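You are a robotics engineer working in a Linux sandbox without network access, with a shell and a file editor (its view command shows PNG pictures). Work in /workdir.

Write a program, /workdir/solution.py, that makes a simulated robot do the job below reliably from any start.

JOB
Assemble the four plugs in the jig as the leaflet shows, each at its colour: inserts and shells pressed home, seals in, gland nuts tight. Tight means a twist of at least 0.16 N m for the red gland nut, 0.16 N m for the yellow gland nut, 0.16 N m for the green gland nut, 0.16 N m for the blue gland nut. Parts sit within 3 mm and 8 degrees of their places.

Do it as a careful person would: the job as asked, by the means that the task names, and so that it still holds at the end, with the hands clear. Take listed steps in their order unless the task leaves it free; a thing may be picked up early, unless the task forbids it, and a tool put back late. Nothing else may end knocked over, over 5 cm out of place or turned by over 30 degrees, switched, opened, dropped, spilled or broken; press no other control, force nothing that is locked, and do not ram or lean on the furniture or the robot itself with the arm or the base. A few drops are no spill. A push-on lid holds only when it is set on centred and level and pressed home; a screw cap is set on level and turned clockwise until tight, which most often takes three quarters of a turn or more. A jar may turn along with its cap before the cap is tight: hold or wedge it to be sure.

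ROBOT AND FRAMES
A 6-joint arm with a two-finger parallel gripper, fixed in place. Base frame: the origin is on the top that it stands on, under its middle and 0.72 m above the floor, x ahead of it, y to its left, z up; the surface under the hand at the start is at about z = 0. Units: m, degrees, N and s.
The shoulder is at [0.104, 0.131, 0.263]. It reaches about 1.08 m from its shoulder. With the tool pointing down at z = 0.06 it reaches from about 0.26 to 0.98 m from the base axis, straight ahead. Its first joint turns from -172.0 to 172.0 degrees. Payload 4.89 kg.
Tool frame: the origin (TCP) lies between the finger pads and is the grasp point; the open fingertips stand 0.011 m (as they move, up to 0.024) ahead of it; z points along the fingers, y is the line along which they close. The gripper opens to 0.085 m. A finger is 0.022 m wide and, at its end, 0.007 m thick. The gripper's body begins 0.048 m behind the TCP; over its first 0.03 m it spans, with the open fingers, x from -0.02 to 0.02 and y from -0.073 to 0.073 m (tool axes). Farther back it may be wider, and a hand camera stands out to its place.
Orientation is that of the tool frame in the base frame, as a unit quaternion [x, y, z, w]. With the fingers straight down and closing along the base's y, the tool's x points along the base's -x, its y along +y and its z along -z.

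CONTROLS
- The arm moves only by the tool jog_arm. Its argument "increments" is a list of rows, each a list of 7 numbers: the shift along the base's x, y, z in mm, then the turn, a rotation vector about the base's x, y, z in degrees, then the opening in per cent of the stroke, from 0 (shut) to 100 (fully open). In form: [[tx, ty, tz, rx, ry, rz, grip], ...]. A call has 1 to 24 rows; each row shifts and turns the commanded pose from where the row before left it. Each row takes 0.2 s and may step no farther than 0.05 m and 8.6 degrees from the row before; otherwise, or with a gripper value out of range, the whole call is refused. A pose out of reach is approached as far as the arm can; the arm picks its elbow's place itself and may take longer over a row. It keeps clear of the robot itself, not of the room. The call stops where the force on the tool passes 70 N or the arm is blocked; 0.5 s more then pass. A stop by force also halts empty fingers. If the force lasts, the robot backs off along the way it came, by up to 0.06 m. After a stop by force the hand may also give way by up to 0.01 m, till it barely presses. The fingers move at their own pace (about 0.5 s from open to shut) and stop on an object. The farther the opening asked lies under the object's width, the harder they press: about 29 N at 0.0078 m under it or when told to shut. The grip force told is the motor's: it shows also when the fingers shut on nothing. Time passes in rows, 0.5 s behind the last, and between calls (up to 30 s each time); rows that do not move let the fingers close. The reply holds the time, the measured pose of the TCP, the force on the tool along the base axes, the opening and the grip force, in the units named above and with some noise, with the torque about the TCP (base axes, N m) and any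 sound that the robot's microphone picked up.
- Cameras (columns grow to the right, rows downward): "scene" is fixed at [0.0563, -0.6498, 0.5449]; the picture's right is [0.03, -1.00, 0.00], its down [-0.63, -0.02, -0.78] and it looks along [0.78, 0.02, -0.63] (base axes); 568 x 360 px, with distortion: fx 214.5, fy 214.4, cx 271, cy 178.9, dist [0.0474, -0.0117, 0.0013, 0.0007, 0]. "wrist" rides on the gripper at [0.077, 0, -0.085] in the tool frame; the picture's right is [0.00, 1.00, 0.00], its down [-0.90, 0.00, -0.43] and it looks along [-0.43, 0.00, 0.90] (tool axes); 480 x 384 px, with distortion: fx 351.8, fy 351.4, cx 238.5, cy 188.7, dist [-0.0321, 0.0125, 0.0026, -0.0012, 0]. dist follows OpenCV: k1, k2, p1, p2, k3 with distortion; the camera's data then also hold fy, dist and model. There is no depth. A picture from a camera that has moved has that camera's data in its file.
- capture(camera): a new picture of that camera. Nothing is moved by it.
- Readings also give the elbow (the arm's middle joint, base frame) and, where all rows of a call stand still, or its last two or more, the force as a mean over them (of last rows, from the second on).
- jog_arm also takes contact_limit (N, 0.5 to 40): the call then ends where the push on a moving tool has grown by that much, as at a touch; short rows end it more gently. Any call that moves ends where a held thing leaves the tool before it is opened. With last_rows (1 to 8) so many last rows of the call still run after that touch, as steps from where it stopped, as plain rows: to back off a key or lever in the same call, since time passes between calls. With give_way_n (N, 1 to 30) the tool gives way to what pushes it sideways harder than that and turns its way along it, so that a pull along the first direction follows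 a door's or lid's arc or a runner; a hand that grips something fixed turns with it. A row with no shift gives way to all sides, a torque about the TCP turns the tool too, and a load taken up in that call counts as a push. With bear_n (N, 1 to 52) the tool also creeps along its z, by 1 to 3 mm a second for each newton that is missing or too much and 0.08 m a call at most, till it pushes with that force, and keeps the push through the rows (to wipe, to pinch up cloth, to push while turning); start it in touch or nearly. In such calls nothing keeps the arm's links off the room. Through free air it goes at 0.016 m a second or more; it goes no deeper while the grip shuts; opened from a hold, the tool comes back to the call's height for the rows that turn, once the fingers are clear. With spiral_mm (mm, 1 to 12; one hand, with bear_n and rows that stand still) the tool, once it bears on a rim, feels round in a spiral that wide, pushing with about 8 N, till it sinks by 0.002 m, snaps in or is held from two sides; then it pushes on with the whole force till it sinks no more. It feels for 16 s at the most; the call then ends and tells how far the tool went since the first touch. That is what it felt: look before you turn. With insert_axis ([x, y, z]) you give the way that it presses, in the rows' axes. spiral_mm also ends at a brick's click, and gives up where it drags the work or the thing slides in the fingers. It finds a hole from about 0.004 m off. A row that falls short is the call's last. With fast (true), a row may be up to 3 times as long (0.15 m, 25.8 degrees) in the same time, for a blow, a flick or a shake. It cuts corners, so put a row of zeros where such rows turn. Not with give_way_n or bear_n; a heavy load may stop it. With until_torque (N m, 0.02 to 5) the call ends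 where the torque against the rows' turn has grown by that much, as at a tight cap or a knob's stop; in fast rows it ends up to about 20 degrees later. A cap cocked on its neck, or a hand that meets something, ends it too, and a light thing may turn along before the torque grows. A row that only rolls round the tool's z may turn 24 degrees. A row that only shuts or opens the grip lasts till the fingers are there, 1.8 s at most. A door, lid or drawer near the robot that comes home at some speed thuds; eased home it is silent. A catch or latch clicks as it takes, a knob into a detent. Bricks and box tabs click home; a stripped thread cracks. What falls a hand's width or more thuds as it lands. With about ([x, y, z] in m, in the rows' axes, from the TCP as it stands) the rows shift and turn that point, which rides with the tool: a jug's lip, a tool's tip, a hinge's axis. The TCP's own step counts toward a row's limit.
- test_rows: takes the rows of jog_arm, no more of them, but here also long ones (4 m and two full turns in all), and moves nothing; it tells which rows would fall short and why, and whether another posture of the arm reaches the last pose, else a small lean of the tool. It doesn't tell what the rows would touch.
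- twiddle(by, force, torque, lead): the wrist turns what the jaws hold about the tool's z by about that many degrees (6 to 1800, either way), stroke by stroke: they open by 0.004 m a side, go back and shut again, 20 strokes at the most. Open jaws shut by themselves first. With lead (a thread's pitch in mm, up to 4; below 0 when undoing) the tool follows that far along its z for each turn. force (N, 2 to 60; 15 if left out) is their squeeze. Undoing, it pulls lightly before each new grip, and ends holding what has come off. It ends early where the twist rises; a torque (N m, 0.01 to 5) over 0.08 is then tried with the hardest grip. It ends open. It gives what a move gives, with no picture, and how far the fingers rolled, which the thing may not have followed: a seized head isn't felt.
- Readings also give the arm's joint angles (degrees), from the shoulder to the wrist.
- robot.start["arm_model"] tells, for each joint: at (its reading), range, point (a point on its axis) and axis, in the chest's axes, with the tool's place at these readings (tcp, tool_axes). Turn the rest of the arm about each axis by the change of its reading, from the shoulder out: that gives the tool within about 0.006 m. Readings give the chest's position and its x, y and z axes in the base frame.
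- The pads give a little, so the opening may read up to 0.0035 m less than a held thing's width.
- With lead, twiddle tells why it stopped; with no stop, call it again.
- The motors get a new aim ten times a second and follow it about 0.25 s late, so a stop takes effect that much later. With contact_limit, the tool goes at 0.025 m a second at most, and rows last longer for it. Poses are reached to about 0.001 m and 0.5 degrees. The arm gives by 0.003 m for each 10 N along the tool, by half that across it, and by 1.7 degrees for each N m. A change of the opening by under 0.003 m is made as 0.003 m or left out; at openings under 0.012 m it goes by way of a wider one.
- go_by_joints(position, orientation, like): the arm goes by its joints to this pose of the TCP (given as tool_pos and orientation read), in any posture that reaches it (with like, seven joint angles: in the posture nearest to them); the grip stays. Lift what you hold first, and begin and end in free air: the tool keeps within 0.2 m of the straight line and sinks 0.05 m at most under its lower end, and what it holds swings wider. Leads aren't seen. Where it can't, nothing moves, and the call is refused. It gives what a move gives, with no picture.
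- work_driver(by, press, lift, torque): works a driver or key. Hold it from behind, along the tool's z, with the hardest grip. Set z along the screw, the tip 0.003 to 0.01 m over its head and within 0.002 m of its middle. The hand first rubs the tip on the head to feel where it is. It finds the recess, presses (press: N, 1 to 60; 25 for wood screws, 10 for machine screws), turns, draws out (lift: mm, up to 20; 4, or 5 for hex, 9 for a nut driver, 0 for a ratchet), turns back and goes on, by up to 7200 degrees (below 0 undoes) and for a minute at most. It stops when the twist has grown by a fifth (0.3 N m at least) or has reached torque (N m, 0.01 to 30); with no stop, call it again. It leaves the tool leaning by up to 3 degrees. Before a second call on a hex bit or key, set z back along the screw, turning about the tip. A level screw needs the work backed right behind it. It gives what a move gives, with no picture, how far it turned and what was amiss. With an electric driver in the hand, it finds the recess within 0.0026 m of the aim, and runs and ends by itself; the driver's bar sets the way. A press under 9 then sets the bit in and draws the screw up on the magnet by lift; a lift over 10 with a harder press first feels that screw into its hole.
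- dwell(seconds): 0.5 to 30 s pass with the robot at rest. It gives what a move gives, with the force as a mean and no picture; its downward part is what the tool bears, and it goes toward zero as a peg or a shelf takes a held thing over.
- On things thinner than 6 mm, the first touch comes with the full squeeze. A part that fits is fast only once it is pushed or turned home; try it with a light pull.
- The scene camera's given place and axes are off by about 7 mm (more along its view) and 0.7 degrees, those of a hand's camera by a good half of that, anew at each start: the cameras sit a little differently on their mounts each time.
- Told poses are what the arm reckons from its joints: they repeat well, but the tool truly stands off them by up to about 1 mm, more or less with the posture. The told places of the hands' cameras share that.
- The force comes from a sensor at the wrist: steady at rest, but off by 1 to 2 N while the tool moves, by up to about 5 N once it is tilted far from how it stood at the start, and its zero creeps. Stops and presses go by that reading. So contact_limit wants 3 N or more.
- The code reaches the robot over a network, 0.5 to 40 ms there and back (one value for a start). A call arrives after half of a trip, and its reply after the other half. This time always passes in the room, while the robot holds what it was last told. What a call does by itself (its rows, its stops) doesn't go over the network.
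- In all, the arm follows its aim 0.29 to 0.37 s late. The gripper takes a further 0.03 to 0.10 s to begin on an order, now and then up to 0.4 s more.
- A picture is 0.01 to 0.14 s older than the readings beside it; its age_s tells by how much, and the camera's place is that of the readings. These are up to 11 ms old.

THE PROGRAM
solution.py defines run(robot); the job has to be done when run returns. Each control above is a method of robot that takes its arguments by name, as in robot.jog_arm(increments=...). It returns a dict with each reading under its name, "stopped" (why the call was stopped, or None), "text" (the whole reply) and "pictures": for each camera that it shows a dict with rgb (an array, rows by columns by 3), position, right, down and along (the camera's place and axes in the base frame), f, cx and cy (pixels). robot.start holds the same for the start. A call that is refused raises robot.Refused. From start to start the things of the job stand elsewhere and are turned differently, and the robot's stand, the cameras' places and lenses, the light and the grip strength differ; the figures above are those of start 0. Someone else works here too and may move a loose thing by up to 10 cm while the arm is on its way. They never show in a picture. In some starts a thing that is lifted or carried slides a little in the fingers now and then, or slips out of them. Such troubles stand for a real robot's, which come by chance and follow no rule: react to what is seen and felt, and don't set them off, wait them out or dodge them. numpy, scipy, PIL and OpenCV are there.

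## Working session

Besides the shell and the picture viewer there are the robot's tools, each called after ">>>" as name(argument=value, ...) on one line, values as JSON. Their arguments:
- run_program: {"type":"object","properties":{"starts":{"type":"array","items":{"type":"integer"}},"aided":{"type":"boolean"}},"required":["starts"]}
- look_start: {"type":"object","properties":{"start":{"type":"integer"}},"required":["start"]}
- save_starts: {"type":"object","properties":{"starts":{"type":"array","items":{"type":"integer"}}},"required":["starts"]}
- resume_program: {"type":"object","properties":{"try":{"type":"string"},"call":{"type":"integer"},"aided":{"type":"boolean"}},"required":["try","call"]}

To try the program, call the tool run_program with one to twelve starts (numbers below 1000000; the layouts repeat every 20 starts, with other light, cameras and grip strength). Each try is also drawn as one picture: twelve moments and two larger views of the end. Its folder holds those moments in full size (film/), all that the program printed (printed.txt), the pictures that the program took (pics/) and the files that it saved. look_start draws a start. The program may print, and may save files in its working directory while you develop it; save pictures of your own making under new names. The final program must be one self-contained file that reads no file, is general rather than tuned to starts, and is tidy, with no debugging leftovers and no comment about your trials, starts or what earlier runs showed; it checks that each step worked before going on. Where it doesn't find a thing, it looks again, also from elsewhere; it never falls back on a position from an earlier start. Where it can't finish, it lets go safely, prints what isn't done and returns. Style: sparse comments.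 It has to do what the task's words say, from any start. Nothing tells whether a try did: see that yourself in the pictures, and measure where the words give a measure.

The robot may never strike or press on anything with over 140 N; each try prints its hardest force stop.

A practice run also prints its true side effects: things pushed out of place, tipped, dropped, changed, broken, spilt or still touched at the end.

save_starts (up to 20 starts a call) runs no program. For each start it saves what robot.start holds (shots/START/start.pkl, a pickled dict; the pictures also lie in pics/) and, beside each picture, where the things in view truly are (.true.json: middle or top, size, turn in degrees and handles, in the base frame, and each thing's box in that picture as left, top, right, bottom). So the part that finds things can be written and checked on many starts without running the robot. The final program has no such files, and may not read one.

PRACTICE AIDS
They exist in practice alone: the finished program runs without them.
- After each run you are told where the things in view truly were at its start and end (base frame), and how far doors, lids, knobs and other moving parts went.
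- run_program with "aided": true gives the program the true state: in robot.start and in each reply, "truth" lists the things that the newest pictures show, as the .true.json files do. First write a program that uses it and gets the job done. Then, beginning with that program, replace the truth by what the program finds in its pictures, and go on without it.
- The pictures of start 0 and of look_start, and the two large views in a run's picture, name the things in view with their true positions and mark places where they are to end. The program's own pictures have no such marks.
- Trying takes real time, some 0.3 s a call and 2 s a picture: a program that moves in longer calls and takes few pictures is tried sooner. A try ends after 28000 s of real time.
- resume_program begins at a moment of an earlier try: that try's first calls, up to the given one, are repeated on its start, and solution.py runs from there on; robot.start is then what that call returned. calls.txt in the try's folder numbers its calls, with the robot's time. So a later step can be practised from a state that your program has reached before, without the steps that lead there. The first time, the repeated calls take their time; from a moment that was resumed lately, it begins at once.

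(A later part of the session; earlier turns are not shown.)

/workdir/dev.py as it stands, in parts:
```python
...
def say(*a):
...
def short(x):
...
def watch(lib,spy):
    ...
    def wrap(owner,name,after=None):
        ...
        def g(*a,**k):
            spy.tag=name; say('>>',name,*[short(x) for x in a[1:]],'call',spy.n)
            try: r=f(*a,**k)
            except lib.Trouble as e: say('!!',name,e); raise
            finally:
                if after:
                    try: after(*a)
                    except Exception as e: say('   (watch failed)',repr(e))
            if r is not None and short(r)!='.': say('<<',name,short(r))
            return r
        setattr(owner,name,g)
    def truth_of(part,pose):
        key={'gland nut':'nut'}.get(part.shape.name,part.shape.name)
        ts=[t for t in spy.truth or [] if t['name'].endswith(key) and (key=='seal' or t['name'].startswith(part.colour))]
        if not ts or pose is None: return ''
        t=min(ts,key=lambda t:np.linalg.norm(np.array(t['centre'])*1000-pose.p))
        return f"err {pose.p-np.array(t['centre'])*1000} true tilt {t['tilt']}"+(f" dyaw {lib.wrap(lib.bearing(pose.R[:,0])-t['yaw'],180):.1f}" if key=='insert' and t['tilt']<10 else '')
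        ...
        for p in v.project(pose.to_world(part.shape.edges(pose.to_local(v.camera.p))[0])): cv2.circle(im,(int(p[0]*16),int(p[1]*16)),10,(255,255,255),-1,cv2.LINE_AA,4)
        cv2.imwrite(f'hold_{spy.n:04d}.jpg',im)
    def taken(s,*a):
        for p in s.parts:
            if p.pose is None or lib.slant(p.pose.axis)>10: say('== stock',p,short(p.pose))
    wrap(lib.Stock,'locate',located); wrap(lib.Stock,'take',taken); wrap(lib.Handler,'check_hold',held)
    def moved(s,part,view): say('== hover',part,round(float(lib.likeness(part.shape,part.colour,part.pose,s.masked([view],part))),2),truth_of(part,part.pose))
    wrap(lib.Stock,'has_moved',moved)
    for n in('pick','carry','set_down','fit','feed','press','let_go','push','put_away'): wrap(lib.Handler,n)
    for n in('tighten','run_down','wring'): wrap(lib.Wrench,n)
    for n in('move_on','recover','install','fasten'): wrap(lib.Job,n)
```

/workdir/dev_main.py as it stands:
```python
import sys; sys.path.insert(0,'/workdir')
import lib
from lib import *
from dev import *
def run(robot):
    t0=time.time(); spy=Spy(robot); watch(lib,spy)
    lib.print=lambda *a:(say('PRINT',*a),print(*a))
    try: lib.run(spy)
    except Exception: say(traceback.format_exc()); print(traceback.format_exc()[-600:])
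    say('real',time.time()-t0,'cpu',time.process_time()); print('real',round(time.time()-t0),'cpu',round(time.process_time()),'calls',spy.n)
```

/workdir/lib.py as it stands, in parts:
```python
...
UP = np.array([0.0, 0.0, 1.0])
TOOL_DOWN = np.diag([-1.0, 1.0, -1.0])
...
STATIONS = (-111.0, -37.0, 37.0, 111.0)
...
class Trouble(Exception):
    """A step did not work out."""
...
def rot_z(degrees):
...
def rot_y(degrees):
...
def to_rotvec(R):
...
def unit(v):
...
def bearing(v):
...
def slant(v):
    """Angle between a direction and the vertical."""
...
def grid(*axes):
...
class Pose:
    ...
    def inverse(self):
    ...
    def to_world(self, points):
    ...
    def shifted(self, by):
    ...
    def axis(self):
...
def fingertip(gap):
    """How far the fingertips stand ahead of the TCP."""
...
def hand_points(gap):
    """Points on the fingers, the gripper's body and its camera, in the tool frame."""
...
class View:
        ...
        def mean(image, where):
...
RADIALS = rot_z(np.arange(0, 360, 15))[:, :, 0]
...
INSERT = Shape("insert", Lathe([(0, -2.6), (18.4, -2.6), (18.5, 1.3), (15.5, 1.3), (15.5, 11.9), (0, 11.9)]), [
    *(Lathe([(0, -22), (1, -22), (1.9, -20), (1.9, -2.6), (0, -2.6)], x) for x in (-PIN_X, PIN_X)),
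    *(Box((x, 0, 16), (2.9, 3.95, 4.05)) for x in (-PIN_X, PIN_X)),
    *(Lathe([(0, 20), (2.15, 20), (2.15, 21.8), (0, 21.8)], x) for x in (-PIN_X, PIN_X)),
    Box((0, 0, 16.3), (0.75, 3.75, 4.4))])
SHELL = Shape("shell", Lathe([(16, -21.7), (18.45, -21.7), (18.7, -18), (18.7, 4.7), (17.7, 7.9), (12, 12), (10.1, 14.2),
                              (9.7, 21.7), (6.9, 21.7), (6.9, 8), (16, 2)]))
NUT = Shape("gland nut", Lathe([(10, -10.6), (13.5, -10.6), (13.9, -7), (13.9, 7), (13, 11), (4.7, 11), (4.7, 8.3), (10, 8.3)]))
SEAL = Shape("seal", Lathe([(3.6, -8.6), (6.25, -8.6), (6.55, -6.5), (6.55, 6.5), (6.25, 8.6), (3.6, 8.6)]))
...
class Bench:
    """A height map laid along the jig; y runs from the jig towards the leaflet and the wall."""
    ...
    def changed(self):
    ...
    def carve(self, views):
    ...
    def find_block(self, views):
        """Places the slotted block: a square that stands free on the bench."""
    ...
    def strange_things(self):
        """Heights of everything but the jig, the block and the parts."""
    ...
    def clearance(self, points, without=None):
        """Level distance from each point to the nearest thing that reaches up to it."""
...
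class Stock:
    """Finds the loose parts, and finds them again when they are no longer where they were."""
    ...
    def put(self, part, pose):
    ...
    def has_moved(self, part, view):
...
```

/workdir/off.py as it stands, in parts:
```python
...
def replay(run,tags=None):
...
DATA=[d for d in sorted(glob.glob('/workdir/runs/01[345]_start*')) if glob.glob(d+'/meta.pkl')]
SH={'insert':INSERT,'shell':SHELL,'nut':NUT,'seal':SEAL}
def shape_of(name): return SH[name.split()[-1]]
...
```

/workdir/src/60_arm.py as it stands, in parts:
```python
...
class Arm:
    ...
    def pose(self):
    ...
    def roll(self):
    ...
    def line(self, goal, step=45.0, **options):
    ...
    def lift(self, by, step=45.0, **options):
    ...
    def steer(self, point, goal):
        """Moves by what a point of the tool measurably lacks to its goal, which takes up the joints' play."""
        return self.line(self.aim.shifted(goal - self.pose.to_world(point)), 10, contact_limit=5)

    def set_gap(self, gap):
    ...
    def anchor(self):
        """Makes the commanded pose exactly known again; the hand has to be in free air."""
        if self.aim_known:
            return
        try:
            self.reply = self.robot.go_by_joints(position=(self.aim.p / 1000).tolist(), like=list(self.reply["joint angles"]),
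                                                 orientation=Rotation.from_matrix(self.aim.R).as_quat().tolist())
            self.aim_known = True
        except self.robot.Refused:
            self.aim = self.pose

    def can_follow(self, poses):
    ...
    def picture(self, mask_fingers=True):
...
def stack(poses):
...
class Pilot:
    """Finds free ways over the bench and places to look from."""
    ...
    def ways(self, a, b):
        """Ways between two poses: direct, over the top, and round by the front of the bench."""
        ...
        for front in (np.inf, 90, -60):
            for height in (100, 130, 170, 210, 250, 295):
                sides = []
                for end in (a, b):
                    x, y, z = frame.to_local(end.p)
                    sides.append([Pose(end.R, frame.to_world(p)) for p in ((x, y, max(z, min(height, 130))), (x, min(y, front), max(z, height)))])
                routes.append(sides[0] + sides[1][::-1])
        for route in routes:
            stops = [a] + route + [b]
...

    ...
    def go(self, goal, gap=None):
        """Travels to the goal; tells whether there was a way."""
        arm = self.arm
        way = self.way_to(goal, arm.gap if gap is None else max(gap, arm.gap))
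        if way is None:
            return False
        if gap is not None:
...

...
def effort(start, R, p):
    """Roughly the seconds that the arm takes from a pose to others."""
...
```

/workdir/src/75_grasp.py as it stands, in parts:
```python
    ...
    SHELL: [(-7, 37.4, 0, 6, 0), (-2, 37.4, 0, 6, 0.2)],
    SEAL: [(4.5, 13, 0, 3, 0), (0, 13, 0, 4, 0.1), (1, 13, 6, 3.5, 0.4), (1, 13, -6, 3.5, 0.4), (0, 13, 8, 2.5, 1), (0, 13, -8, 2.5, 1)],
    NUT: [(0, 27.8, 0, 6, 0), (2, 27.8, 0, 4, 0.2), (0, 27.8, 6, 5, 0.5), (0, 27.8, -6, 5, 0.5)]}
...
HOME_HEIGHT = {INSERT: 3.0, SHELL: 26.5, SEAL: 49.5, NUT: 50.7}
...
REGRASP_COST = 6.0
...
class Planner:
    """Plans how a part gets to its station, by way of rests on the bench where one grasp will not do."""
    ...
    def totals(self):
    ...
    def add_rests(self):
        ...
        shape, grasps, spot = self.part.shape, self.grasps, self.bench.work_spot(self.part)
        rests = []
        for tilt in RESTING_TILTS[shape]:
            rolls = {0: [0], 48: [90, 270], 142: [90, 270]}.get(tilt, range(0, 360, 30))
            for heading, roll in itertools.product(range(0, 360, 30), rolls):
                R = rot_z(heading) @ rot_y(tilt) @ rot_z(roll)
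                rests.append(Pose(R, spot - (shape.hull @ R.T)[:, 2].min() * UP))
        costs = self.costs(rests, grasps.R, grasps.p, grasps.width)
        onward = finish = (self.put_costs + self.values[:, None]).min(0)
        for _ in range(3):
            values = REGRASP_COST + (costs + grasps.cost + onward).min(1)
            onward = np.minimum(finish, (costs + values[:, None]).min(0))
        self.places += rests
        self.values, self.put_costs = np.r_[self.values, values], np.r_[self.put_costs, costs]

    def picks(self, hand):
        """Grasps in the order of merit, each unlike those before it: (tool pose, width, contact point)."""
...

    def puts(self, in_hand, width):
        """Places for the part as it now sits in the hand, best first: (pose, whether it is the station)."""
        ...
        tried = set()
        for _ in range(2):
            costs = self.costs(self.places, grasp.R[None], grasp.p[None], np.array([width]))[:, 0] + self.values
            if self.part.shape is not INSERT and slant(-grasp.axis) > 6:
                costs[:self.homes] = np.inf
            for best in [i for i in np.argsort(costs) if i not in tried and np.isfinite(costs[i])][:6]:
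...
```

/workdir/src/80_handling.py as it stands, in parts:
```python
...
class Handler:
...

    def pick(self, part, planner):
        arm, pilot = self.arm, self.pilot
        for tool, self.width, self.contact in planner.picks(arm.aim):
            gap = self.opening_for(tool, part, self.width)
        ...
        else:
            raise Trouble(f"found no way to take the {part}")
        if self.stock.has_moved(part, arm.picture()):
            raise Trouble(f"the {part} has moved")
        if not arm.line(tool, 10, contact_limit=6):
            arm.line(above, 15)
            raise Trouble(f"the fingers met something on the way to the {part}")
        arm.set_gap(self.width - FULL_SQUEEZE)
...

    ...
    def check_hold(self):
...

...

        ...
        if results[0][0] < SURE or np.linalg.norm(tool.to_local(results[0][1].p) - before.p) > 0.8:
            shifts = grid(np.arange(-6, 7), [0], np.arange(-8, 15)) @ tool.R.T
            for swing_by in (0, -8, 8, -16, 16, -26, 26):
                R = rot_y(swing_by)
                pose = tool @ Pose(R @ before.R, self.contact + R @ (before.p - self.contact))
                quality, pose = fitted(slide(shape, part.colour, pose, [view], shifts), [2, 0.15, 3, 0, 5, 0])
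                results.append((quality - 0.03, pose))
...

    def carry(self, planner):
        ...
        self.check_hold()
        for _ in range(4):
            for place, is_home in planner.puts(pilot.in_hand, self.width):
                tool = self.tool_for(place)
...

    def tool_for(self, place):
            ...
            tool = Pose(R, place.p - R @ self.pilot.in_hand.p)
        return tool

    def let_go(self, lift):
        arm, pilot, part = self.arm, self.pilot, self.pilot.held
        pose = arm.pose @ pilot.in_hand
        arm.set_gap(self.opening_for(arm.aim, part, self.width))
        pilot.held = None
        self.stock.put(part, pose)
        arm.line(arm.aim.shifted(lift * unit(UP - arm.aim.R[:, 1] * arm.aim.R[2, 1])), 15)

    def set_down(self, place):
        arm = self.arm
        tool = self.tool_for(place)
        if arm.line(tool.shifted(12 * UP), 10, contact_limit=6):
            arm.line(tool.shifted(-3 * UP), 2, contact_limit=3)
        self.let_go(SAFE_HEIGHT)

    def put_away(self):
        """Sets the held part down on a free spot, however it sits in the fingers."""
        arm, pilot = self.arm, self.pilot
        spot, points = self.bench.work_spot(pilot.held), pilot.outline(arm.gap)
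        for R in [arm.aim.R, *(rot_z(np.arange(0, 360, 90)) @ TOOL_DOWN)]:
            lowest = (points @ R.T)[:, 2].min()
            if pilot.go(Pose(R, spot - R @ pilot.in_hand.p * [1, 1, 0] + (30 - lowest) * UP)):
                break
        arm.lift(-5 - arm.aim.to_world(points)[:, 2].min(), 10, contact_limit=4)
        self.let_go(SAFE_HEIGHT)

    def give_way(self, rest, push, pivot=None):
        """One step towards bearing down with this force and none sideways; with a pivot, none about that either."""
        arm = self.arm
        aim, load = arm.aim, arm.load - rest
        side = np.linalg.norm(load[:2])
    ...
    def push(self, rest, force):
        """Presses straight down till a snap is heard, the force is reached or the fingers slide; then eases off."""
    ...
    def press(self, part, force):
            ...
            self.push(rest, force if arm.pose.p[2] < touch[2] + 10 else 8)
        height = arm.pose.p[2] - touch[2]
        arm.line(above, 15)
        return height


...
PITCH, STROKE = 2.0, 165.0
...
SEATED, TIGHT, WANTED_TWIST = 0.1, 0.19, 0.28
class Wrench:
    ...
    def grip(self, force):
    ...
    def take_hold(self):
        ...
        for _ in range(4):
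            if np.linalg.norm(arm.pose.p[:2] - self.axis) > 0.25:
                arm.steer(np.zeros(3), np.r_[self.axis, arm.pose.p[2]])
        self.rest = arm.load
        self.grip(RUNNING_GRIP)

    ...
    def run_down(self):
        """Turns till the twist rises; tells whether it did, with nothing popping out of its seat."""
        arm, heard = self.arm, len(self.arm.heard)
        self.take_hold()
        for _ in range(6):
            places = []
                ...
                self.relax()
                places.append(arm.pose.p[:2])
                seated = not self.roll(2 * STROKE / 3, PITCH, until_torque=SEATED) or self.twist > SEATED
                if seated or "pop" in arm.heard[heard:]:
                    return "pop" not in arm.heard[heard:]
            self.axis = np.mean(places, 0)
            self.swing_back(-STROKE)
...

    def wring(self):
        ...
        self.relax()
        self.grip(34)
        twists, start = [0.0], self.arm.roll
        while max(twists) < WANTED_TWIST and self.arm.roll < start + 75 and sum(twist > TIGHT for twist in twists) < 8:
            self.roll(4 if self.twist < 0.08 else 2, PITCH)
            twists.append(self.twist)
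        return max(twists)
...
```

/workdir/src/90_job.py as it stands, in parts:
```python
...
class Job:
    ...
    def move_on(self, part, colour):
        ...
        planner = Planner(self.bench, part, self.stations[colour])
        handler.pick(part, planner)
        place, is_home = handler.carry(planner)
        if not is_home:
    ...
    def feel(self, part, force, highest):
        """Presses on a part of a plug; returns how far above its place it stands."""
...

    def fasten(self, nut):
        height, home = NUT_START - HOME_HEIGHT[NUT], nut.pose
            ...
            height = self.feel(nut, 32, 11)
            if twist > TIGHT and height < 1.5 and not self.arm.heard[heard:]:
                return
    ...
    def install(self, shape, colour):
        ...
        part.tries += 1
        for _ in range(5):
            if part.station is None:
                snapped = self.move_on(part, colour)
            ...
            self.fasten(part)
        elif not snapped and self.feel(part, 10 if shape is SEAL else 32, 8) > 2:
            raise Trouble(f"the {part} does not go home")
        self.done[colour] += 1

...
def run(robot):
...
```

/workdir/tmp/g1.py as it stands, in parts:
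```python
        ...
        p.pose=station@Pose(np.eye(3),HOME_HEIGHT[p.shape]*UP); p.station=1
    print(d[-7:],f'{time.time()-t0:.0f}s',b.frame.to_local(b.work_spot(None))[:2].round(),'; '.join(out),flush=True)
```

```bash
cd /workdir; awk '$1>=590 && $1<=680' runs/017_start0/log.txt | grep -v capture | sed "s/{'contact_limit': /{c/; s/{'until_torque': /{u/; s/stopped in row.*/STOP/; s/ t=[0-9]* jog//; s/ gap//" | cut -c1-120
```

```text
592 24  [ 576.  -188.5  129.6] F [0.4, 0.1, 0.4] T [0.01, 0.07, -0.01] 27.9 23.6 j6 10.0 
593 4  [ 578.1 -211.2  124.5] F [0.3, 0.2, 0.7] T [-0.02, 0.06, 0.02] 27.9 23.1 j6 24.4 
596 1  [ 578.3 -211.2  121.4] F [0.7, 0.1, 0.5] T [0.01, 0.1, 0.01] 27.9 23.4 j6 24.4 
597 1 {c5} [ 579.3 -211.2  118.3] F [0.0, 0.5, 0.6] T [-0.06, 0.01, 0.01] 27.9 23.2 j6 24.4 
598 1 {c5} [ 578.3 -211.4  117.4] F [0.2, -0.1, 1.2] T [0.03, 0.04, 0.01] 27.9 23.6 j6 24.4 
599 1 {c5} [ 579.4 -211.2  115.2] F [0.0, 0.4, 0.3] T [-0.04, 0.0, 0.0] 27.9 23.6 j6 24.4 
600 5 {c4} [ 579.3 -211.2  100.2] F [0.0, 0.2, 0.1] T [-0.02, -0.04, 0.02] 27.9 23.0 j6 24.4 heard: pop
601 1  [ 579.3 -211.3  100.1] F [-0.9, 0.1, 2.9] T [-0.02, -0.03, 0.01] 27.9 23.4 j6 24.4 
602 1  [ 579.3 -211.4  100.1] F [-2.1, 1.0, 5.8] T [-0.06, -0.05, 0.02] 27.9 23.4 j6 24.4 heard: snap
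603 2  [ 579.2 -211.4  100.1] F [-0.5, 0.4, 0.5] T [-0.07, -0.04, 0.01] 27.9 23.0 j6 24.4 
604 2  [ 579.2 -211.4  100. ] F [-0.4, 0.6, 0.2] T [-0.08, -0.05, 0.0] 39.9 0.0 j6 24.4 
605 2  [ 579.3 -211.3  126.7] F [0.3, 0.0, 0.0] T [0.01, 0.05, 0.0] 39.9 0.1 j6 24.4 
607 24  [ 579.1 -211.4  169.8] F [-0.3, 0.9, 0.0] T [-0.1, -0.04, 0.01] 37.2 0.1 j6 -157.1 
608 4  [ 578.7 -211.2  129.4] F [0.5, 0.3, 0.8] T [-0.04, 0.08, 0.0] 37.2 0.0 j6 -165.3 
609 3 {c5} [ 578.3 -211.9  101.7] F [0.1, -0.3, 0.8] T [0.06, 0.04, -0.01] 37.2 0.0 j6 -165.3 
610 1 {c5} [ 579.4 -210.9  101.7] F [-0.1, -0.3, -0.2] T [0.05, 0.0, -0.01] 37.2 0.1 j6 -165.2 
611 1 {c5} [ 579.4 -210.9  101.7] F [0.3, -0.2, -0.1] T [0.03, 0.04, -0.01] 37.2 0.0 j6 -165.2 
612 1 {c5} [ 579.4 -210.9  101.7] F [0.1, -0.2, 0.0] T [0.02, 0.02, 0.0] 37.2 0.0 j6 -165.2 
613 1 {c5} [ 578.5 -210.8  101.8] F [-0.3, 0.1, 0.2] T [-0.01, -0.04, -0.01] 37.2 0.1 j6 -165.3 
614 2  [ 578.6 -210.8  101.9] F [-0.2, 0.1, 0.0] T [0.07, -0.09, 0.01] 27.3 16.9 j6 -165.3 
615 6 {u0.1} [ 579.  -211.2  101.1] F [4.3, -0.1, 0.0] T [-0.16, 0.03, 0.02] 27.3 16.8 j6 -55.0 
616 1  [ 579.1 -211.3  101.1] F [1.5, 0.0, 0.3] T [-0.17, 0.04, -0.01] 27.3 16.8 j6 -55.2 
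617 1  [ 579.2 -210.9  101. ] F [0.1, -2.2, 2.5] T [-0.17, 0.0, 0.04] 27.3 16.8 j6 -55.1 
618 1  [ 579.4 -211.1  101. ] F [-2.5, -0.7, 3.8] T [-0.12, 0.07, 0.03] 27.3 16.6 j6 -55.1 
619 6 {u0.1} [ 579.1 -211.5  100.7] F [-2.8, -0.8, 6.0] T [0.09, 0.31, 0.03] 27.3 16.0 j6 54.9 
620 1  [ 579.1 -211.4  100.8] F [-1.9, -0.8, 0.1] T [0.05, 0.25, 0.04] 27.3 17.0 j6 54.8 
621 1  [ 578.9 -211.5  100.9] F [-0.2, -0.5, 0.6] T [0.07, 0.24, 0.03] 27.3 16.2 j6 54.8 
622 6 {u0.1} [ 578.7 -211.3  100.3] F [0.3, 3.2, 0.4] T [-0.01, 0.11, 0.03] 27.3 16.3 j6 164.7 
623 2  [ 578.4 -211.3  100.2] F [-0.4, 0.1, 0.1] T [0.0, -0.05, 0.01] 38.4 0.0 j6 164.9 
624 17  [ 578.7 -211.7  100. ] F [0.0, 0.3, 0.7] T [-0.04, -0.01, 0.0] 38.4 0.0 j6 -165.7 
625 1 {c5} [ 579.6 -210.6   99.8] F [-0.2, 0.1, 0.5] T [-0.01, -0.02, -0.01] 38.4 0.0 j6 -165.3 
626 1 {c5} [ 578.5 -211.8   99.8] F [0.3, 0.4, 0.6] T [-0.04, 0.05, 0.0] 38.4 0.1 j6 -165.5 
627 1 {c5} [ 578.6 -210.7   99.9] F [-0.2, 0.4, 0.4] T [-0.07, -0.04, 0.0] 38.4 0.1 j6 -165.4 
628 1 {c5} [ 579.6 -210.8  101. ] F [0.3, 0.6, 0.7] T [-0.08, 0.05, -0.01] 38.4 0.0 j6 -165.3 
629 2  [ 579.5 -211.6  100.9] F [0.2, 0.6, 0.7] T [-0.07, 0.05, 0.0] 27.3 16.5 j6 -165.4 heard: pop
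630 6 {u0.1} [ 579.1 -211.6  100.3] F [-3.0, 0.8, 3.8] T [-0.02, 0.17, 0.05] 27.3 17.0 j6 -55.0 
631 2  [ 579.1 -211.5  100.2] F [0.1, 0.2, -0.1] T [-0.01, 0.03, 0.01] 38.4 0.0 j6 -54.8 heard: snap
632 3  [ 579.3 -211.3  128. ] F [0.2, 0.0, -0.2] T [0.03, 0.04, -0.01] 38.4 0.1 j6 -55.4 
634 2  [ 579.3 -211.3  136.5] F [-0.4, -0.4, 0.3] T [0.09, -0.04, -0.01] 0.0 23.8 j6 -50.7 
635 2  [ 579.3 -211.3  136.4] F [-0.3, -0.1, 0.6] T [0.03, -0.04, -0.01] 0.0 23.4 j6 -50.7 
636 10 {c4} [ 579.3 -211.1  114.4] F [0.2, 0.3, 1.3] T [-0.01, 0.07, 0.01] 0.0 19.4 j6 -50.7 STOP
637 1  [ 579.4 -211.1  114.2] F [-0.8, 0.7, 5.6] T [0.0, 0.05, 0.0] 0.0 19.2 j6 -50.7 
638 1  [ 579.5 -211.2  114.1] F [-1.9, 1.8, 10.7] T [-0.01, 0.1, 0.0] 0.0 18.9 j6 -50.7 
639 1  [ 579.3 -211.3  114. ] F [-0.3, 2.6, 15.2] T [0.02, 0.11, 0.01] 0.0 19.1 j6 -50.7 
640 1  [ 579.4 -211.1  113.9] F [-1.0, 1.1, 19.4] T [-0.04, 0.12, -0.01] 0.0 18.6 j6 -50.7 
641 1  [ 579.3 -211.1  114.1] F [-2.3, 1.8, 24.2] T [-0.06, 0.13, 0.0] 0.0 18.9 j6 -50.6 
642 1  [ 579.4 -211.   114. ] F [-4.0, 0.5, 31.5] T [-0.07, 0.2, 0.01] 0.0 18.9 j6 -50.5 
643 1  [ 579.2 -211.   114. ] F [-2.4, 0.7, 33.6] T [-0.06, 0.17, 0.0] 0.0 18.7 j6 -50.6 
644 2  [ 579.3 -211.2  114.5] F [-0.1, 1.2, 6.3] T [-0.03, 0.14, 0.0] 0.0 19.2 j6 -50.7 
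645 2  [ 579.2 -211.2  136.6] F [0.2, 0.1, 0.1] T [0.0, 0.02, -0.01] 0.0 23.6 j6 -50.7 
647 18  [ 578.9 -211.6  126.1] F [0.7, 0.2, 1.0] T [-0.02, 0.12, 0.01] 38.0 0.2 j6 -165.4 
648 t=718 go_ 0  [ 579.1 -210.6  126.3] F [0.6, 0.3, 0.2] T [-0.03, 0.1, -0.01] 38.0 0.0 j6 -165.3 
649 3 {c5} [ 578.9 -211.1   98.4] F [0.7, -0.2, 0.9] T [0.02, 0.1, 0.0] 38.0 0.1 j6 -165.4 
650 1 {c5} [ 578.9 -211.1   98.4] F [0.4, 0.1, 1.0] T [-0.02, 0.06, 0.0] 38.0 0.0 j6 -165.4 
651 1 {c5} [ 579.8 -210.7   98.2] F [-0.1, 0.2, 0.2] T [-0.02, -0.02, -0.01] 38.0 0.0 j6 -165.3 
652 1 {c5} [ 578.8 -211.1   98.3] F [0.8, -0.1, 0.5] T [0.02, 0.11, -0.01] 38.0 0.1 j6 -165.4 
653 1 {c5} [ 578.8 -211.    98.3] F [0.9, -0.2, 0.7] T [0.04, 0.12, 0.0] 38.0 0.1 j6 -165.4 
654 2  [ 578.9 -210.9   98.4] F [0.6, 0.4, 1.3] T [-0.05, 0.09, -0.01] 27.9 17.4 j6 -164.9 
655 6 {u0.1} [ 579.6 -210.7   97.8] F [0.2, -0.4, 0.8] T [0.0, -0.04, 0.01] 27.9 17.1 j6 -55.1 
656 6 {u0.1} [ 579.4 -211.1   97.2] F [0.1, -2.9, 0.6] T [-0.08, -0.01, 0.02] 27.9 17.0 j6 55.3 
657 1  [ 579.5 -211.2   97.2] F [0.2, -0.3, 0.4] T [-0.07, -0.01, -0.03] 27.9 16.8 j6 55.1 
658 6 {u0.1} [ 579.  -210.9   96.5] F [-0.4, 1.3, 3.5] T [-0.13, 0.02, 0.03] 27.9 17.0 j6 165.1 
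659 2  [ 579.  -210.8   95.4] F [0.5, -0.4, 0.5] T [0.07, 0.08, 0.0] 38.0 0.0 j6 165.1 
660 17  [ 579.1 -210.8   96.2] F [0.4, 0.5, 0.0] T [-0.08, 0.07, 0.0] 38.0 0.0 j6 -165.2 
661 1 {c5} [ 579.1 -210.8   96.2] F [0.5, 0.9, 0.4] T [-0.12, 0.08, 0.0] 38.0 0.1 j6 -165.0 
662 1 {c5} [ 579.1 -210.8   96.2] F [0.8, 0.5, 0.3] T [-0.07, 0.13, 0.0] 38.0 0.0 j6 -165.0 
663 1 {c5} [ 579.1 -211.8   96.3] F [0.1, 0.5, 0.1] T [-0.07, 0.02, -0.01] 38.0 0.1 j6 -165.1 
664 1 {c5} [ 580.  -210.6   96.3] F [0.1, 0.0, -0.2] T [0.0, 0.03, 0.0] 38.0 0.1 j6 -165.0 
665 2  [ 579.4 -211.    96.6] F [-0.8, -2.6, -0.5] T [-0.12, 0.2, 0.03] 27.9 16.7 j6 -165.0 
666 1  [ 579.4 -211.2   96.5] F [-1.2, -0.4, 2.3] T [-0.06, 0.14, 0.01] 27.9 17.0 j6 -165.1 
667 1  [ 579.4 -211.2   96.5] F [-1.0, -0.4, 2.4] T [-0.06, 0.15, 0.02] 27.9 17.7 j6 -165.1 
668 6 {u0.1} [ 579.2 -211.    95.6] F [-0.8, 0.1, 3.7] T [-0.02, -0.01, 0.04] 27.9 16.6 j6 -55.0 
669 1  [ 579.2 -211.    95.6] F [-0.4, 0.3, 0.6] T [-0.06, -0.05, -0.02] 27.9 17.2 j6 -55.1 
670 6 {u0.1} [ 579.2 -210.8   95.2] F [0.1, 1.1, 0.5] T [-0.07, 0.04, 0.02] 27.9 17.3 j6 54.8 
671 6 {u0.1} [ 579.4 -211.1   94.6] F [0.4, 0.2, 0.2] T [-0.01, 0.05, -0.05] 27.9 16.8 j6 164.1 STOP
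672 2  [ 579.4 -211.1   94.6] F [0.2, 0.5, 0.2] T [-0.05, 0.03, 0.01] 38.0 0.0 j6 164.1 
673 9  [ 579.4 -210.8   94.4] F [0.2, 0.5, 0.4] T [-0.06, 0.04, 0.01] 38.0 0.0 j6 -0.3 
674 2  [ 579.3 -211.1   94.5] F [0.3, -0.2, 0.9] T [-0.08, 0.05, 0.0] 27.3 16.8 j6 -0.4 
675 2  [ 579.3 -211.1   94.5] F [0.2, 0.5, 1.2] T [-0.11, 0.02, 0.0] 27.3 28.1 j6 -0.3 
676 1  [ 579.3 -211.1   94.5] F [0.3, 0.3, 0.5] T [-0.03, 0.02, 0.04] 27.3 28.2 j6 3.5 
677 1  [ 579.3 -211.1   94.5] F [-0.8, 0.2, 1.4] T [-0.01, 0.02, 0.08] 27.3 28.1 j6 7.6 
678 1  [ 579.3 -211.1   94.5] F [-1.6, 1.8, 6.8] T [0.01, 0.15, 0.16] 27.3 28.0 j6 11.4 
679 1  [ 579.3 -211.1   94.4] F [1.0, -0.3, 0.2] T [-0.02, -0.01, 0.08] 27.3 27.2 j6 13.4 
680 1  [ 579.3 -211.1   94.4] F [-0.7, 1.2, 1.6] T [-0.05, 0.11, 0.18] 27.3 28.0 j6 17.4 
```

```bash
cd /workdir
python3 - <<'EOF'
def edit(p,*pairs):
    s=open(p).read()
    for a,b in pairs:
        assert s.count(a)==1,(p,a,s.count(a))
        s=s.replace(a,b)
    open(p,'w').write(s)
open('/workdir/ed.py','w').write('''def edit(p,*pairs):
    p='/workdir/'+p; s=open(p).read()
    for a,b in pairs:
        assert s.count(a)==1,(p,a,s.count(a))
        s=s.replace(a,b)
    open(p,'w').write(s)
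''')
edit('src/60_arm.py',
('''        """Moves by what a point of the tool measurably lacks to its goal, which takes up the joints' play."""
        return self.line(self.aim.shifted(goal - self.pose.to_world(point)), 10, contact_limit=5)
''','''        """Moves by what a point of the tool measurably lacks to its goal; the joints' play is not chased."""
        lack = goal - self.pose.to_world(point)
        lack[:2] = unit(lack[:2]) * max(np.linalg.norm(lack[:2]) - 0.4, 0)
        if np.linalg.norm(lack) > 0.15:
            self.line(self.aim.shifted(lack), 10, contact_limit=5)
'''),
('''        if self.aim_known:
            return
''','''        if self.aim_known and np.linalg.norm(self.aim.p - self.pose.p) < 1.3 and np.linalg.norm(to_rotvec(self.aim.R @ self.pose.R.T)) < 0.8:
            return
'''),
('''            for height in (100, 130, 170, 210, 250, 295):
''','''            for height in (85, 100, 115, 130, 145, 170, 210, 250, 295):
'''),
('''                routes.append(sides[0] + sides[1][::-1])
''','''                if front == np.inf and height < 200:
                    routes += [sides[0][1:], sides[1][1:]]
                routes.append(sides[0] + sides[1][::-1])
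'''),
('''(x, y, max(z, min(height, 130)))''','''(x, y, max(z, min(height, 145)))'''),
)
edit('src/75_grasp.py',
('''    SEAL: [(4.5, 13, 0, 3, 0), (0, 13, 0, 4, 0.1), (1, 13, 6, 3.5, 0.4), (1, 13, -6, 3.5, 0.4), (0, 13, 8, 2.5, 1), (0, 13, -8, 2.5, 1)],''',
'''    SEAL: [(4.5, 13, 0, 3, 0), (0, 13, 0, 4, 0.1), (1, 13, 6, 3.5, 0.4), (1, 13, -6, 3.5, 0.4), (5, 13, 7.5, 2.5, 1), (5, 13, -7.5, 2.5, 1)],'''),
('''        rests = []
''','''        rests, drops = [], []
'''),
('''            for heading, roll in itertools.product(range(0, 360, 30), rolls):
                R = rot_z(heading) @ rot_y(tilt) @ rot_z(roll)
                rests.append(Pose(R, spot - (shape.hull @ R.T)[:, 2].min() * UP))
''','''            for heading, roll, drop in itertools.product(range(0, 360, 30), rolls, (0, 2, 4) if tilt == 0 else (0,)):
                R = rot_z(heading) @ rot_y(tilt) @ rot_z(roll)
                rests.append(Pose(R, spot + (drop - (shape.hull @ R.T)[:, 2].min()) * UP))
                drops.append(drop)
'''),
('''values = REGRASP_COST + (costs''','''values = REGRASP_COST + 0.6 * np.array(drops) + (costs'''),
('''    def puts(self, in_hand, width):''','''    def puts(self, hand, in_hand, width):'''),
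('''            if self.part.shape is not INSERT and slant(-grasp.axis) > 6:
''','''            costs += effort(hand, *stack([place @ grasp for place in self.places])) / 8
            if self.part.shape is not INSERT and slant(-grasp.axis) > 6:
'''),
)
edit('src/80_handling.py',
('planner.puts(pilot.in_hand, self.width)','planner.puts(arm.aim, pilot.in_hand, self.width)'),
('''            shifts = grid(np.arange(-6, 7), [0], np.arange(-8, 15)) @ tool.R.T
            for swing_by in (0, -8, 8, -16, 16, -26, 26):
''','''            # One picture cannot tell the depth of so small a thing as the seal, so that is only followed along the fingers.
            play = float(shape is not SEAL)
            shifts = grid(np.arange(-6, 7) * play, [0], np.arange(-8, 11)) @ tool.R.T
            for swing_by in np.unique(np.array([0, -8, 8, -16, 16, -26, 26]) * play):
'''),
('''[2, 0.15, 3, 0, 5, 0])''','''[2 * play, 0.15, 3, 0, 5 * play, 0])'''),
('''    def pick(self, part, planner):
        arm, pilot = self.arm, self.pilot
        for tool''','''    def reach(self, part, planner):
        """Brings the open hand over a part; returns the grasp, or None if there is no room for one."""
        arm, pilot = self.arm, self.pilot
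        for tool'''),
('''                break
        else:
            raise Trouble(f"found no way to take the {part}")
        if self.stock.has_moved(part, arm.picture()):
            raise Trouble(f"the {part} has moved")
''','''                return tool
        return None

    def nudge(self, part):
        """Pushes or rolls a part that cannot be gripped towards free room."""
        arm, hull, options = self.arm, part.hull(), []
        middle, low = part.pose.to_world(part.shape.middle) * [1, 1, 0], hull[:, 2].min()
        body = np.c_[hull[::3, :2], np.maximum(hull[::3, 2], low + 5)]
        for way, spin, rolling in itertools.product(RADIALS, (0, 90, 180, 270), (False, True)):
            if rolling and (abs(way @ part.pose.axis) > 0.4 or abs(part.pose.axis[2]) > 0.5):
                continue
            behind = ((middle - hull) @ way).max() + 14
            tip = middle + hull[:, 2].max() * UP if rolling else middle - behind * way + (low + 5) * UP
            start = Pose(rot_z(bearing(way) + spin) @ TOOL_DOWN, tip + fingertip(0) * UP)
            room = self.bench.room(*stack([start.shifted(way * t) for t in (0, 15, 30, 45)]), hand_points(0), part).min()
            ahead = self.bench.clearance(body + way * np.array([8, 20, 35])[:, None, None], part).min()
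            gain = self.bench.clearance(middle + way * (20 if rolling else 35) + np.outer([low + 5, 45, 80], UP), part).clip(0, 60).mean()
            if room > 1 and ahead > -0.7:
                options.append((gain + min(room, 6) - effort(arm.aim, start.R, start.p), start, way, rolling))
        for _, start, way, rolling in sorted(options, key=first, reverse=True)[:8]:
            above = start.shifted(max(115 - start.p[2], 25) * UP)
            if self.pilot.go(above, 0.0) and arm.can_follow([start, start.shifted(45 * way)]):
                arm.line(start.shifted(-3 * rolling * UP), 10, contact_limit=4)
                arm.line(arm.aim.shifted((26 if rolling else 42) * way - 0.5 * rolling * UP), 5, contact_limit=10)
                arm.lift(above.p[2] - arm.aim.p[2], 15)
                self.stock.put(part, part.pose.shifted((15 if rolling else 36) * way))
                return

    def pick(self, part, tool):
        arm, pilot = self.arm, self.pilot
        above, gap = arm.aim, arm.asked_gap
'''),
('''        height = arm.pose.p[2] - touch[2]
''','''        height = arm.pose.p[2] - touch[2] + 0.8
'''),
('''            if np.linalg.norm(arm.pose.p[:2] - self.axis) > 0.25:
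                arm.steer(np.zeros(3), np.r_[self.axis, arm.pose.p[2]])
''','''            arm.steer(np.zeros(3), np.r_[self.axis, arm.pose.p[2]])
'''),
('''        for _ in range(4):
            arm.steer''','''        for _ in range(2):
            arm.steer'''),
('''        for _ in range(3):
            load = self.arm.load - self.rest
            if np.linalg.norm(load[:2]) > 1.2 or not -0.5 < load[2] < 3.5:
                self.handler.give_way(self.rest, 1.5)
''','''        """Eases the load on the plug, and pushes it back home if it has popped."""
        if self.arm.heard[-1:] == ["pop"]:
            self.handler.push(self.rest, 12)
        for _ in range(3):
            load = self.arm.load - self.rest
            if np.linalg.norm(load[:2]) > 2 or not -1 < load[2] < 4:
                self.handler.give_way(self.rest, 1)
'''),
('''        arm, heard = self.arm, len(self.arm.heard)
        self.take_hold()
''','''        arm = self.arm
        arm.heard.clear()
        self.take_hold()
'''),
('''                places.append(arm.pose.p[:2])
                seated = not self.roll(2 * STROKE / 3, PITCH, until_torque=SEATED) or self.twist > SEATED
                if seated or "pop" in arm.heard[heard:]:
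                    return "pop" not in arm.heard[heard:]
''','''                if arm.heard[-1:] == ["pop"]:
                    return False
                places.append(arm.pose.p[:2])
                if not self.roll(2 * STROKE / 3, PITCH, until_torque=SEATED) or self.twist > SEATED:
                    return True
'''),
('''tells whether it did, with nothing popping out of its seat."""''','''tells whether it did."""'''),
('''        self.grip(34)
        twists, start = [0.0], self.arm.roll
        while max(twists) < WANTED_TWIST and self.arm.roll < start + 75 and sum(twist > TIGHT for twist in twists) < 8:
            self.roll(4 if self.twist < 0.08 else 2, PITCH)
''','''        self.grip(34)
        twists = [0.0]
        while max(twists) < WANTED_TWIST and self.arm.roll < STROKE and len(twists) < 40 and sum(twist > TIGHT for twist in twists) < 8:
            self.roll(4 if max(twists) < 0.12 else 2, PITCH)
'''),
)
edit('src/90_job.py',
('''        handler.pick(part, planner)
''','''        grasp = handler.reach(part, planner)
        if grasp is None:
            handler.nudge(part)
            raise Trouble(f"there was no room to take the {part}")
        if self.stock.has_moved(part, self.arm.picture()):
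            raise Trouble(f"the {part} has moved")
        handler.pick(part, grasp)
'''),
('''        for _ in range(4):
            self.stock.put(nut''','''        for _ in range(5):
            self.stock.put(nut'''),
('''height < 1.5 and''','''height < 1.2 and'''),
('''        elif not snapped and self.feel(part, 10 if shape is SEAL else 32, 8) > 2:
            raise Trouble(f"the {part} does not go home")
''','''        elif not snapped:
            height = self.feel(part, 12 if shape is SEAL else 32, 25)
            if height > 1.5:
                self.take_off(part, height)
                raise Trouble(f"the {part} did not go home")
'''),
('''    def fasten(self, nut):''','''    def take_off(self, part, height):
        """Lifts a part that sits askew off its plug, for a fresh start."""
        self.stock.put(part, part.pose.shifted(height * UP))
        grasp = self.handler.reach(part, Planner(self.bench, part, self.stations[part.station]))
        if grasp is not None:
            self.handler.pick(part, grasp)
            part.station = None

    def fasten(self, nut):'''),
)
edit('dev.py',
("for n in('pick',","for n in('reach','nudge','pick',"),
("'install','fasten')","'install','fasten','take_off')"),
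('''            except lib.Trouble as e: say('!!',name,e); raise
''','''            except lib.Trouble as e:
                say('!!',name,e)
                if name in('carry',) and 'no place' in str(e): dump(a[0])
                raise
'''),
('''            if r is not None and short(r)!='.': say''','''            if name=='reach' and r is None: dump(a[0],a[1])
            if r is not None and short(r)!='.': say'''),
('''    def truth_of(part,pose):''','''    def dump(h,part=None):
        b=h.bench; P=lambda p:p and (p.R,p.p)
        pickle.dump(dict(jig=P(b.jig),block=P(b.block),carved=b.carved.astype('f2'),parts=[(P(p.pose),p.station) for p in b.parts],part=b.parts.index(part or h.pilot.held),aim=P(h.arm.aim),in_hand=P(h.pilot.in_hand),width=h.width),open(f'state_{spy.n}.pkl','wb')); say('== dumped',spy.n)
    def truth_of(part,pose):'''),
)
edit('dev_main.py',("lambda *a:(say('PRINT',*a),print(*a))","lambda *a:(say('PRINT',*a),'not done' in str(a) and print(*a))"))
EOF
./build.sh; cat > tmp/g2.py <<'EOF'
import sys; sys.path.insert(0,'/workdir')
from off import *
rng=np.random.default_rng(int(sys.argv[1]))
class A: pass
for d in DATA[int(sys.argv[1])::4]:
    meta,V=replay(d); b=Bench(Pose(*meta['jig'])); b.carve(V); b.find_block(V[:15]); st=Stock(Pilot(None,b)); t0=time.time()
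    T=[t for t in meta['T'].values() if t['name'].split()[-1] in SH]; src={}
    for p in st.parts:
        t=next((t for t in T if shape_of(t['name']) is p.shape and (p.shape is SEAL or t['name'].startswith(p.colour))),None)
        if t is None: continue
        T.remove(t); c=np.array(t['centre'])*1000; p.pose=Pose(rot_z(t['yaw']),c); src[p]=c
    b.carved=b.strange_things().clip(0,110); out=[]
    for k,p in enumerate(st.parts):
        if p.pose is None: continue
        station=b.jig@Pose(np.eye(3),[STATIONS[k%4],0,0]); p.pose=None; b.changed()
        for _ in range(50):
            tilt=rng.choice({INSERT:[48,106,142],SHELL:[90,90,180],SEAL:[90],NUT:[90,180]}[p.shape])
            R=rot_z(rng.uniform(0,360))@rot_y(tilt)@rot_z(90); c=src[p]+rng.uniform(0,1)*(station.p-src[p])+rng.normal(0,40,3); c[2]=-(p.shape.hull@R.T)[:,2].min()
            h=Pose(R,c).to_world(p.shape.hull); h[:,2]=h[:,2].clip(2)
            if b.clearance(h).min()>0: break
        p.pose=Pose(R,c); b.changed(); pl=Planner(b,p,station); g=next(pl.picks(V[0].tool),None); tot=pl.totals().min()
        if g is None: out.append(f'{p.shape.name[:3]}{tilt}:NONE(clear {b.clearance(h,p).min():.0f})')
        else:
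            tool,w,c=g; place,home=next(pl.puts(tool,tool.inverse()@p.pose,w)); t2=place@p.pose.inverse()@tool
            if p.shape is SEAL or tot>20: out.append(f"{p.shape.name[:3]}{tilt}:{tot:.0f} {slant(-tool.axis):.0f}>{slant(-t2.axis):.0f} {'home' if home else round(slant(place.axis))}/{place.p[2]:.0f}")
        p.pose=station@Pose(np.eye(3),HOME_HEIGHT[p.shape]*UP); p.station=1
    print(d[-7:],f'{time.time()-t0:.0f}s','; '.join(out),flush=True)
EOF
./par.sh tmp/g2.py; cat tmp/o.txt
```

```text
_start0 60s ins142:22 10>10 142/19; sea90:17 0>0 90/7; sea90:NONE(clear 6); sea90:NONE(clear 9); sea90:17 10>10 90/7; gla90:NONE(clear 4); gla90:NONE(clear 3)
start13 56s sea90:NONE(clear 1); sea90:17 0>0 90/7; sea90:17 0>0 90/7; sea90:13 40>50 0/13; gla180:23 60>30 90/14; gla180:21 60>30 90/14; gla180:21 60>30 90/14; gla180:NONE(clear 16)
_start5 54s ins142:25 26>26 142/19; she90:NONE(clear 8); sea90:NONE(clear 14); sea90:17 0>0 90/7; sea90:NONE(clear 62); sea90:17 0>0 90/7; gla180:NONE(clear 4)
start16 54s ins142:27 26>26 142/19; sea90:17 0>0 90/7; sea90:17 0>0 90/7; sea90:17 0>0 90/7; sea90:17 0>0 90/7
_start3 55s ins142:21 2>2 142/19; ins106:NONE(clear 6); sea90:17 0>0 90/7; sea90:17 0>0 90/7; sea90:17 0>0 90/7; sea90:13 40>50 0/13; gla180:NONE(clear 18); gla180:NONE(clear 12); gla180:NONE(clear 11)
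_start1 58s sea90:10 60>30 0/9; sea90:17 0>0 90/7; sea90:17 10>10 90/7; sea90:11 50>40 0/11; gla180:NONE(clear 56)
start14 55s ins48:NONE(clear 2); she90:NONE(clear 1); sea90:17 0>0 90/7; sea90:17 0>0 90/7; sea90:NONE(clear 18); sea90:18 20>20 90/7; gla90:NONE(clear 2)
_start8 53s ins142:NONE(clear 1); sea90:17 0>0 90/7; sea90:17 0>0 90/7; sea90:11 50>40 0/11; sea90:13 40>50 0/13
start17 56s ins142:21 2>2 142/19; sea90:13 60>30 0/9; sea90:17 0>0 90/7; sea90:18 0>0 90/7; sea90:17 0>0 90/7
_start4 56s sea90:17 0>0 90/7; sea90:17 10>10 90/7; sea90:17 0>0 90/7; sea90:17 0>0 90/7; gla180:NONE(clear 16)
```

```bash
cd /workdir; ls; wc -l src/*.py lib.py dev.py dev_main.py
```

```text
__pycache__
base.py
build.sh
dev.py
dev_main.py
ed.py
exp.py
lg.sh
lib.py
off.py
par.sh
pics
runs
shots
solution.py
src
start0
tmp
   101 src/10_head.py
   110 src/15_hand.py
    98 src/20_view.py
    98 src/30_jig.py
   113 src/40_parts.py
   235 src/45_fit.py
   135 src/50_bench.py
   193 src/60_arm.py
   103 src/70_stock.py
   122 src/75_grasp.py
   344 src/80_handling.py
   176 src/90_job.py
  1828 lib.py
    91 dev.py
    10 dev_main.py
  3757 total
```

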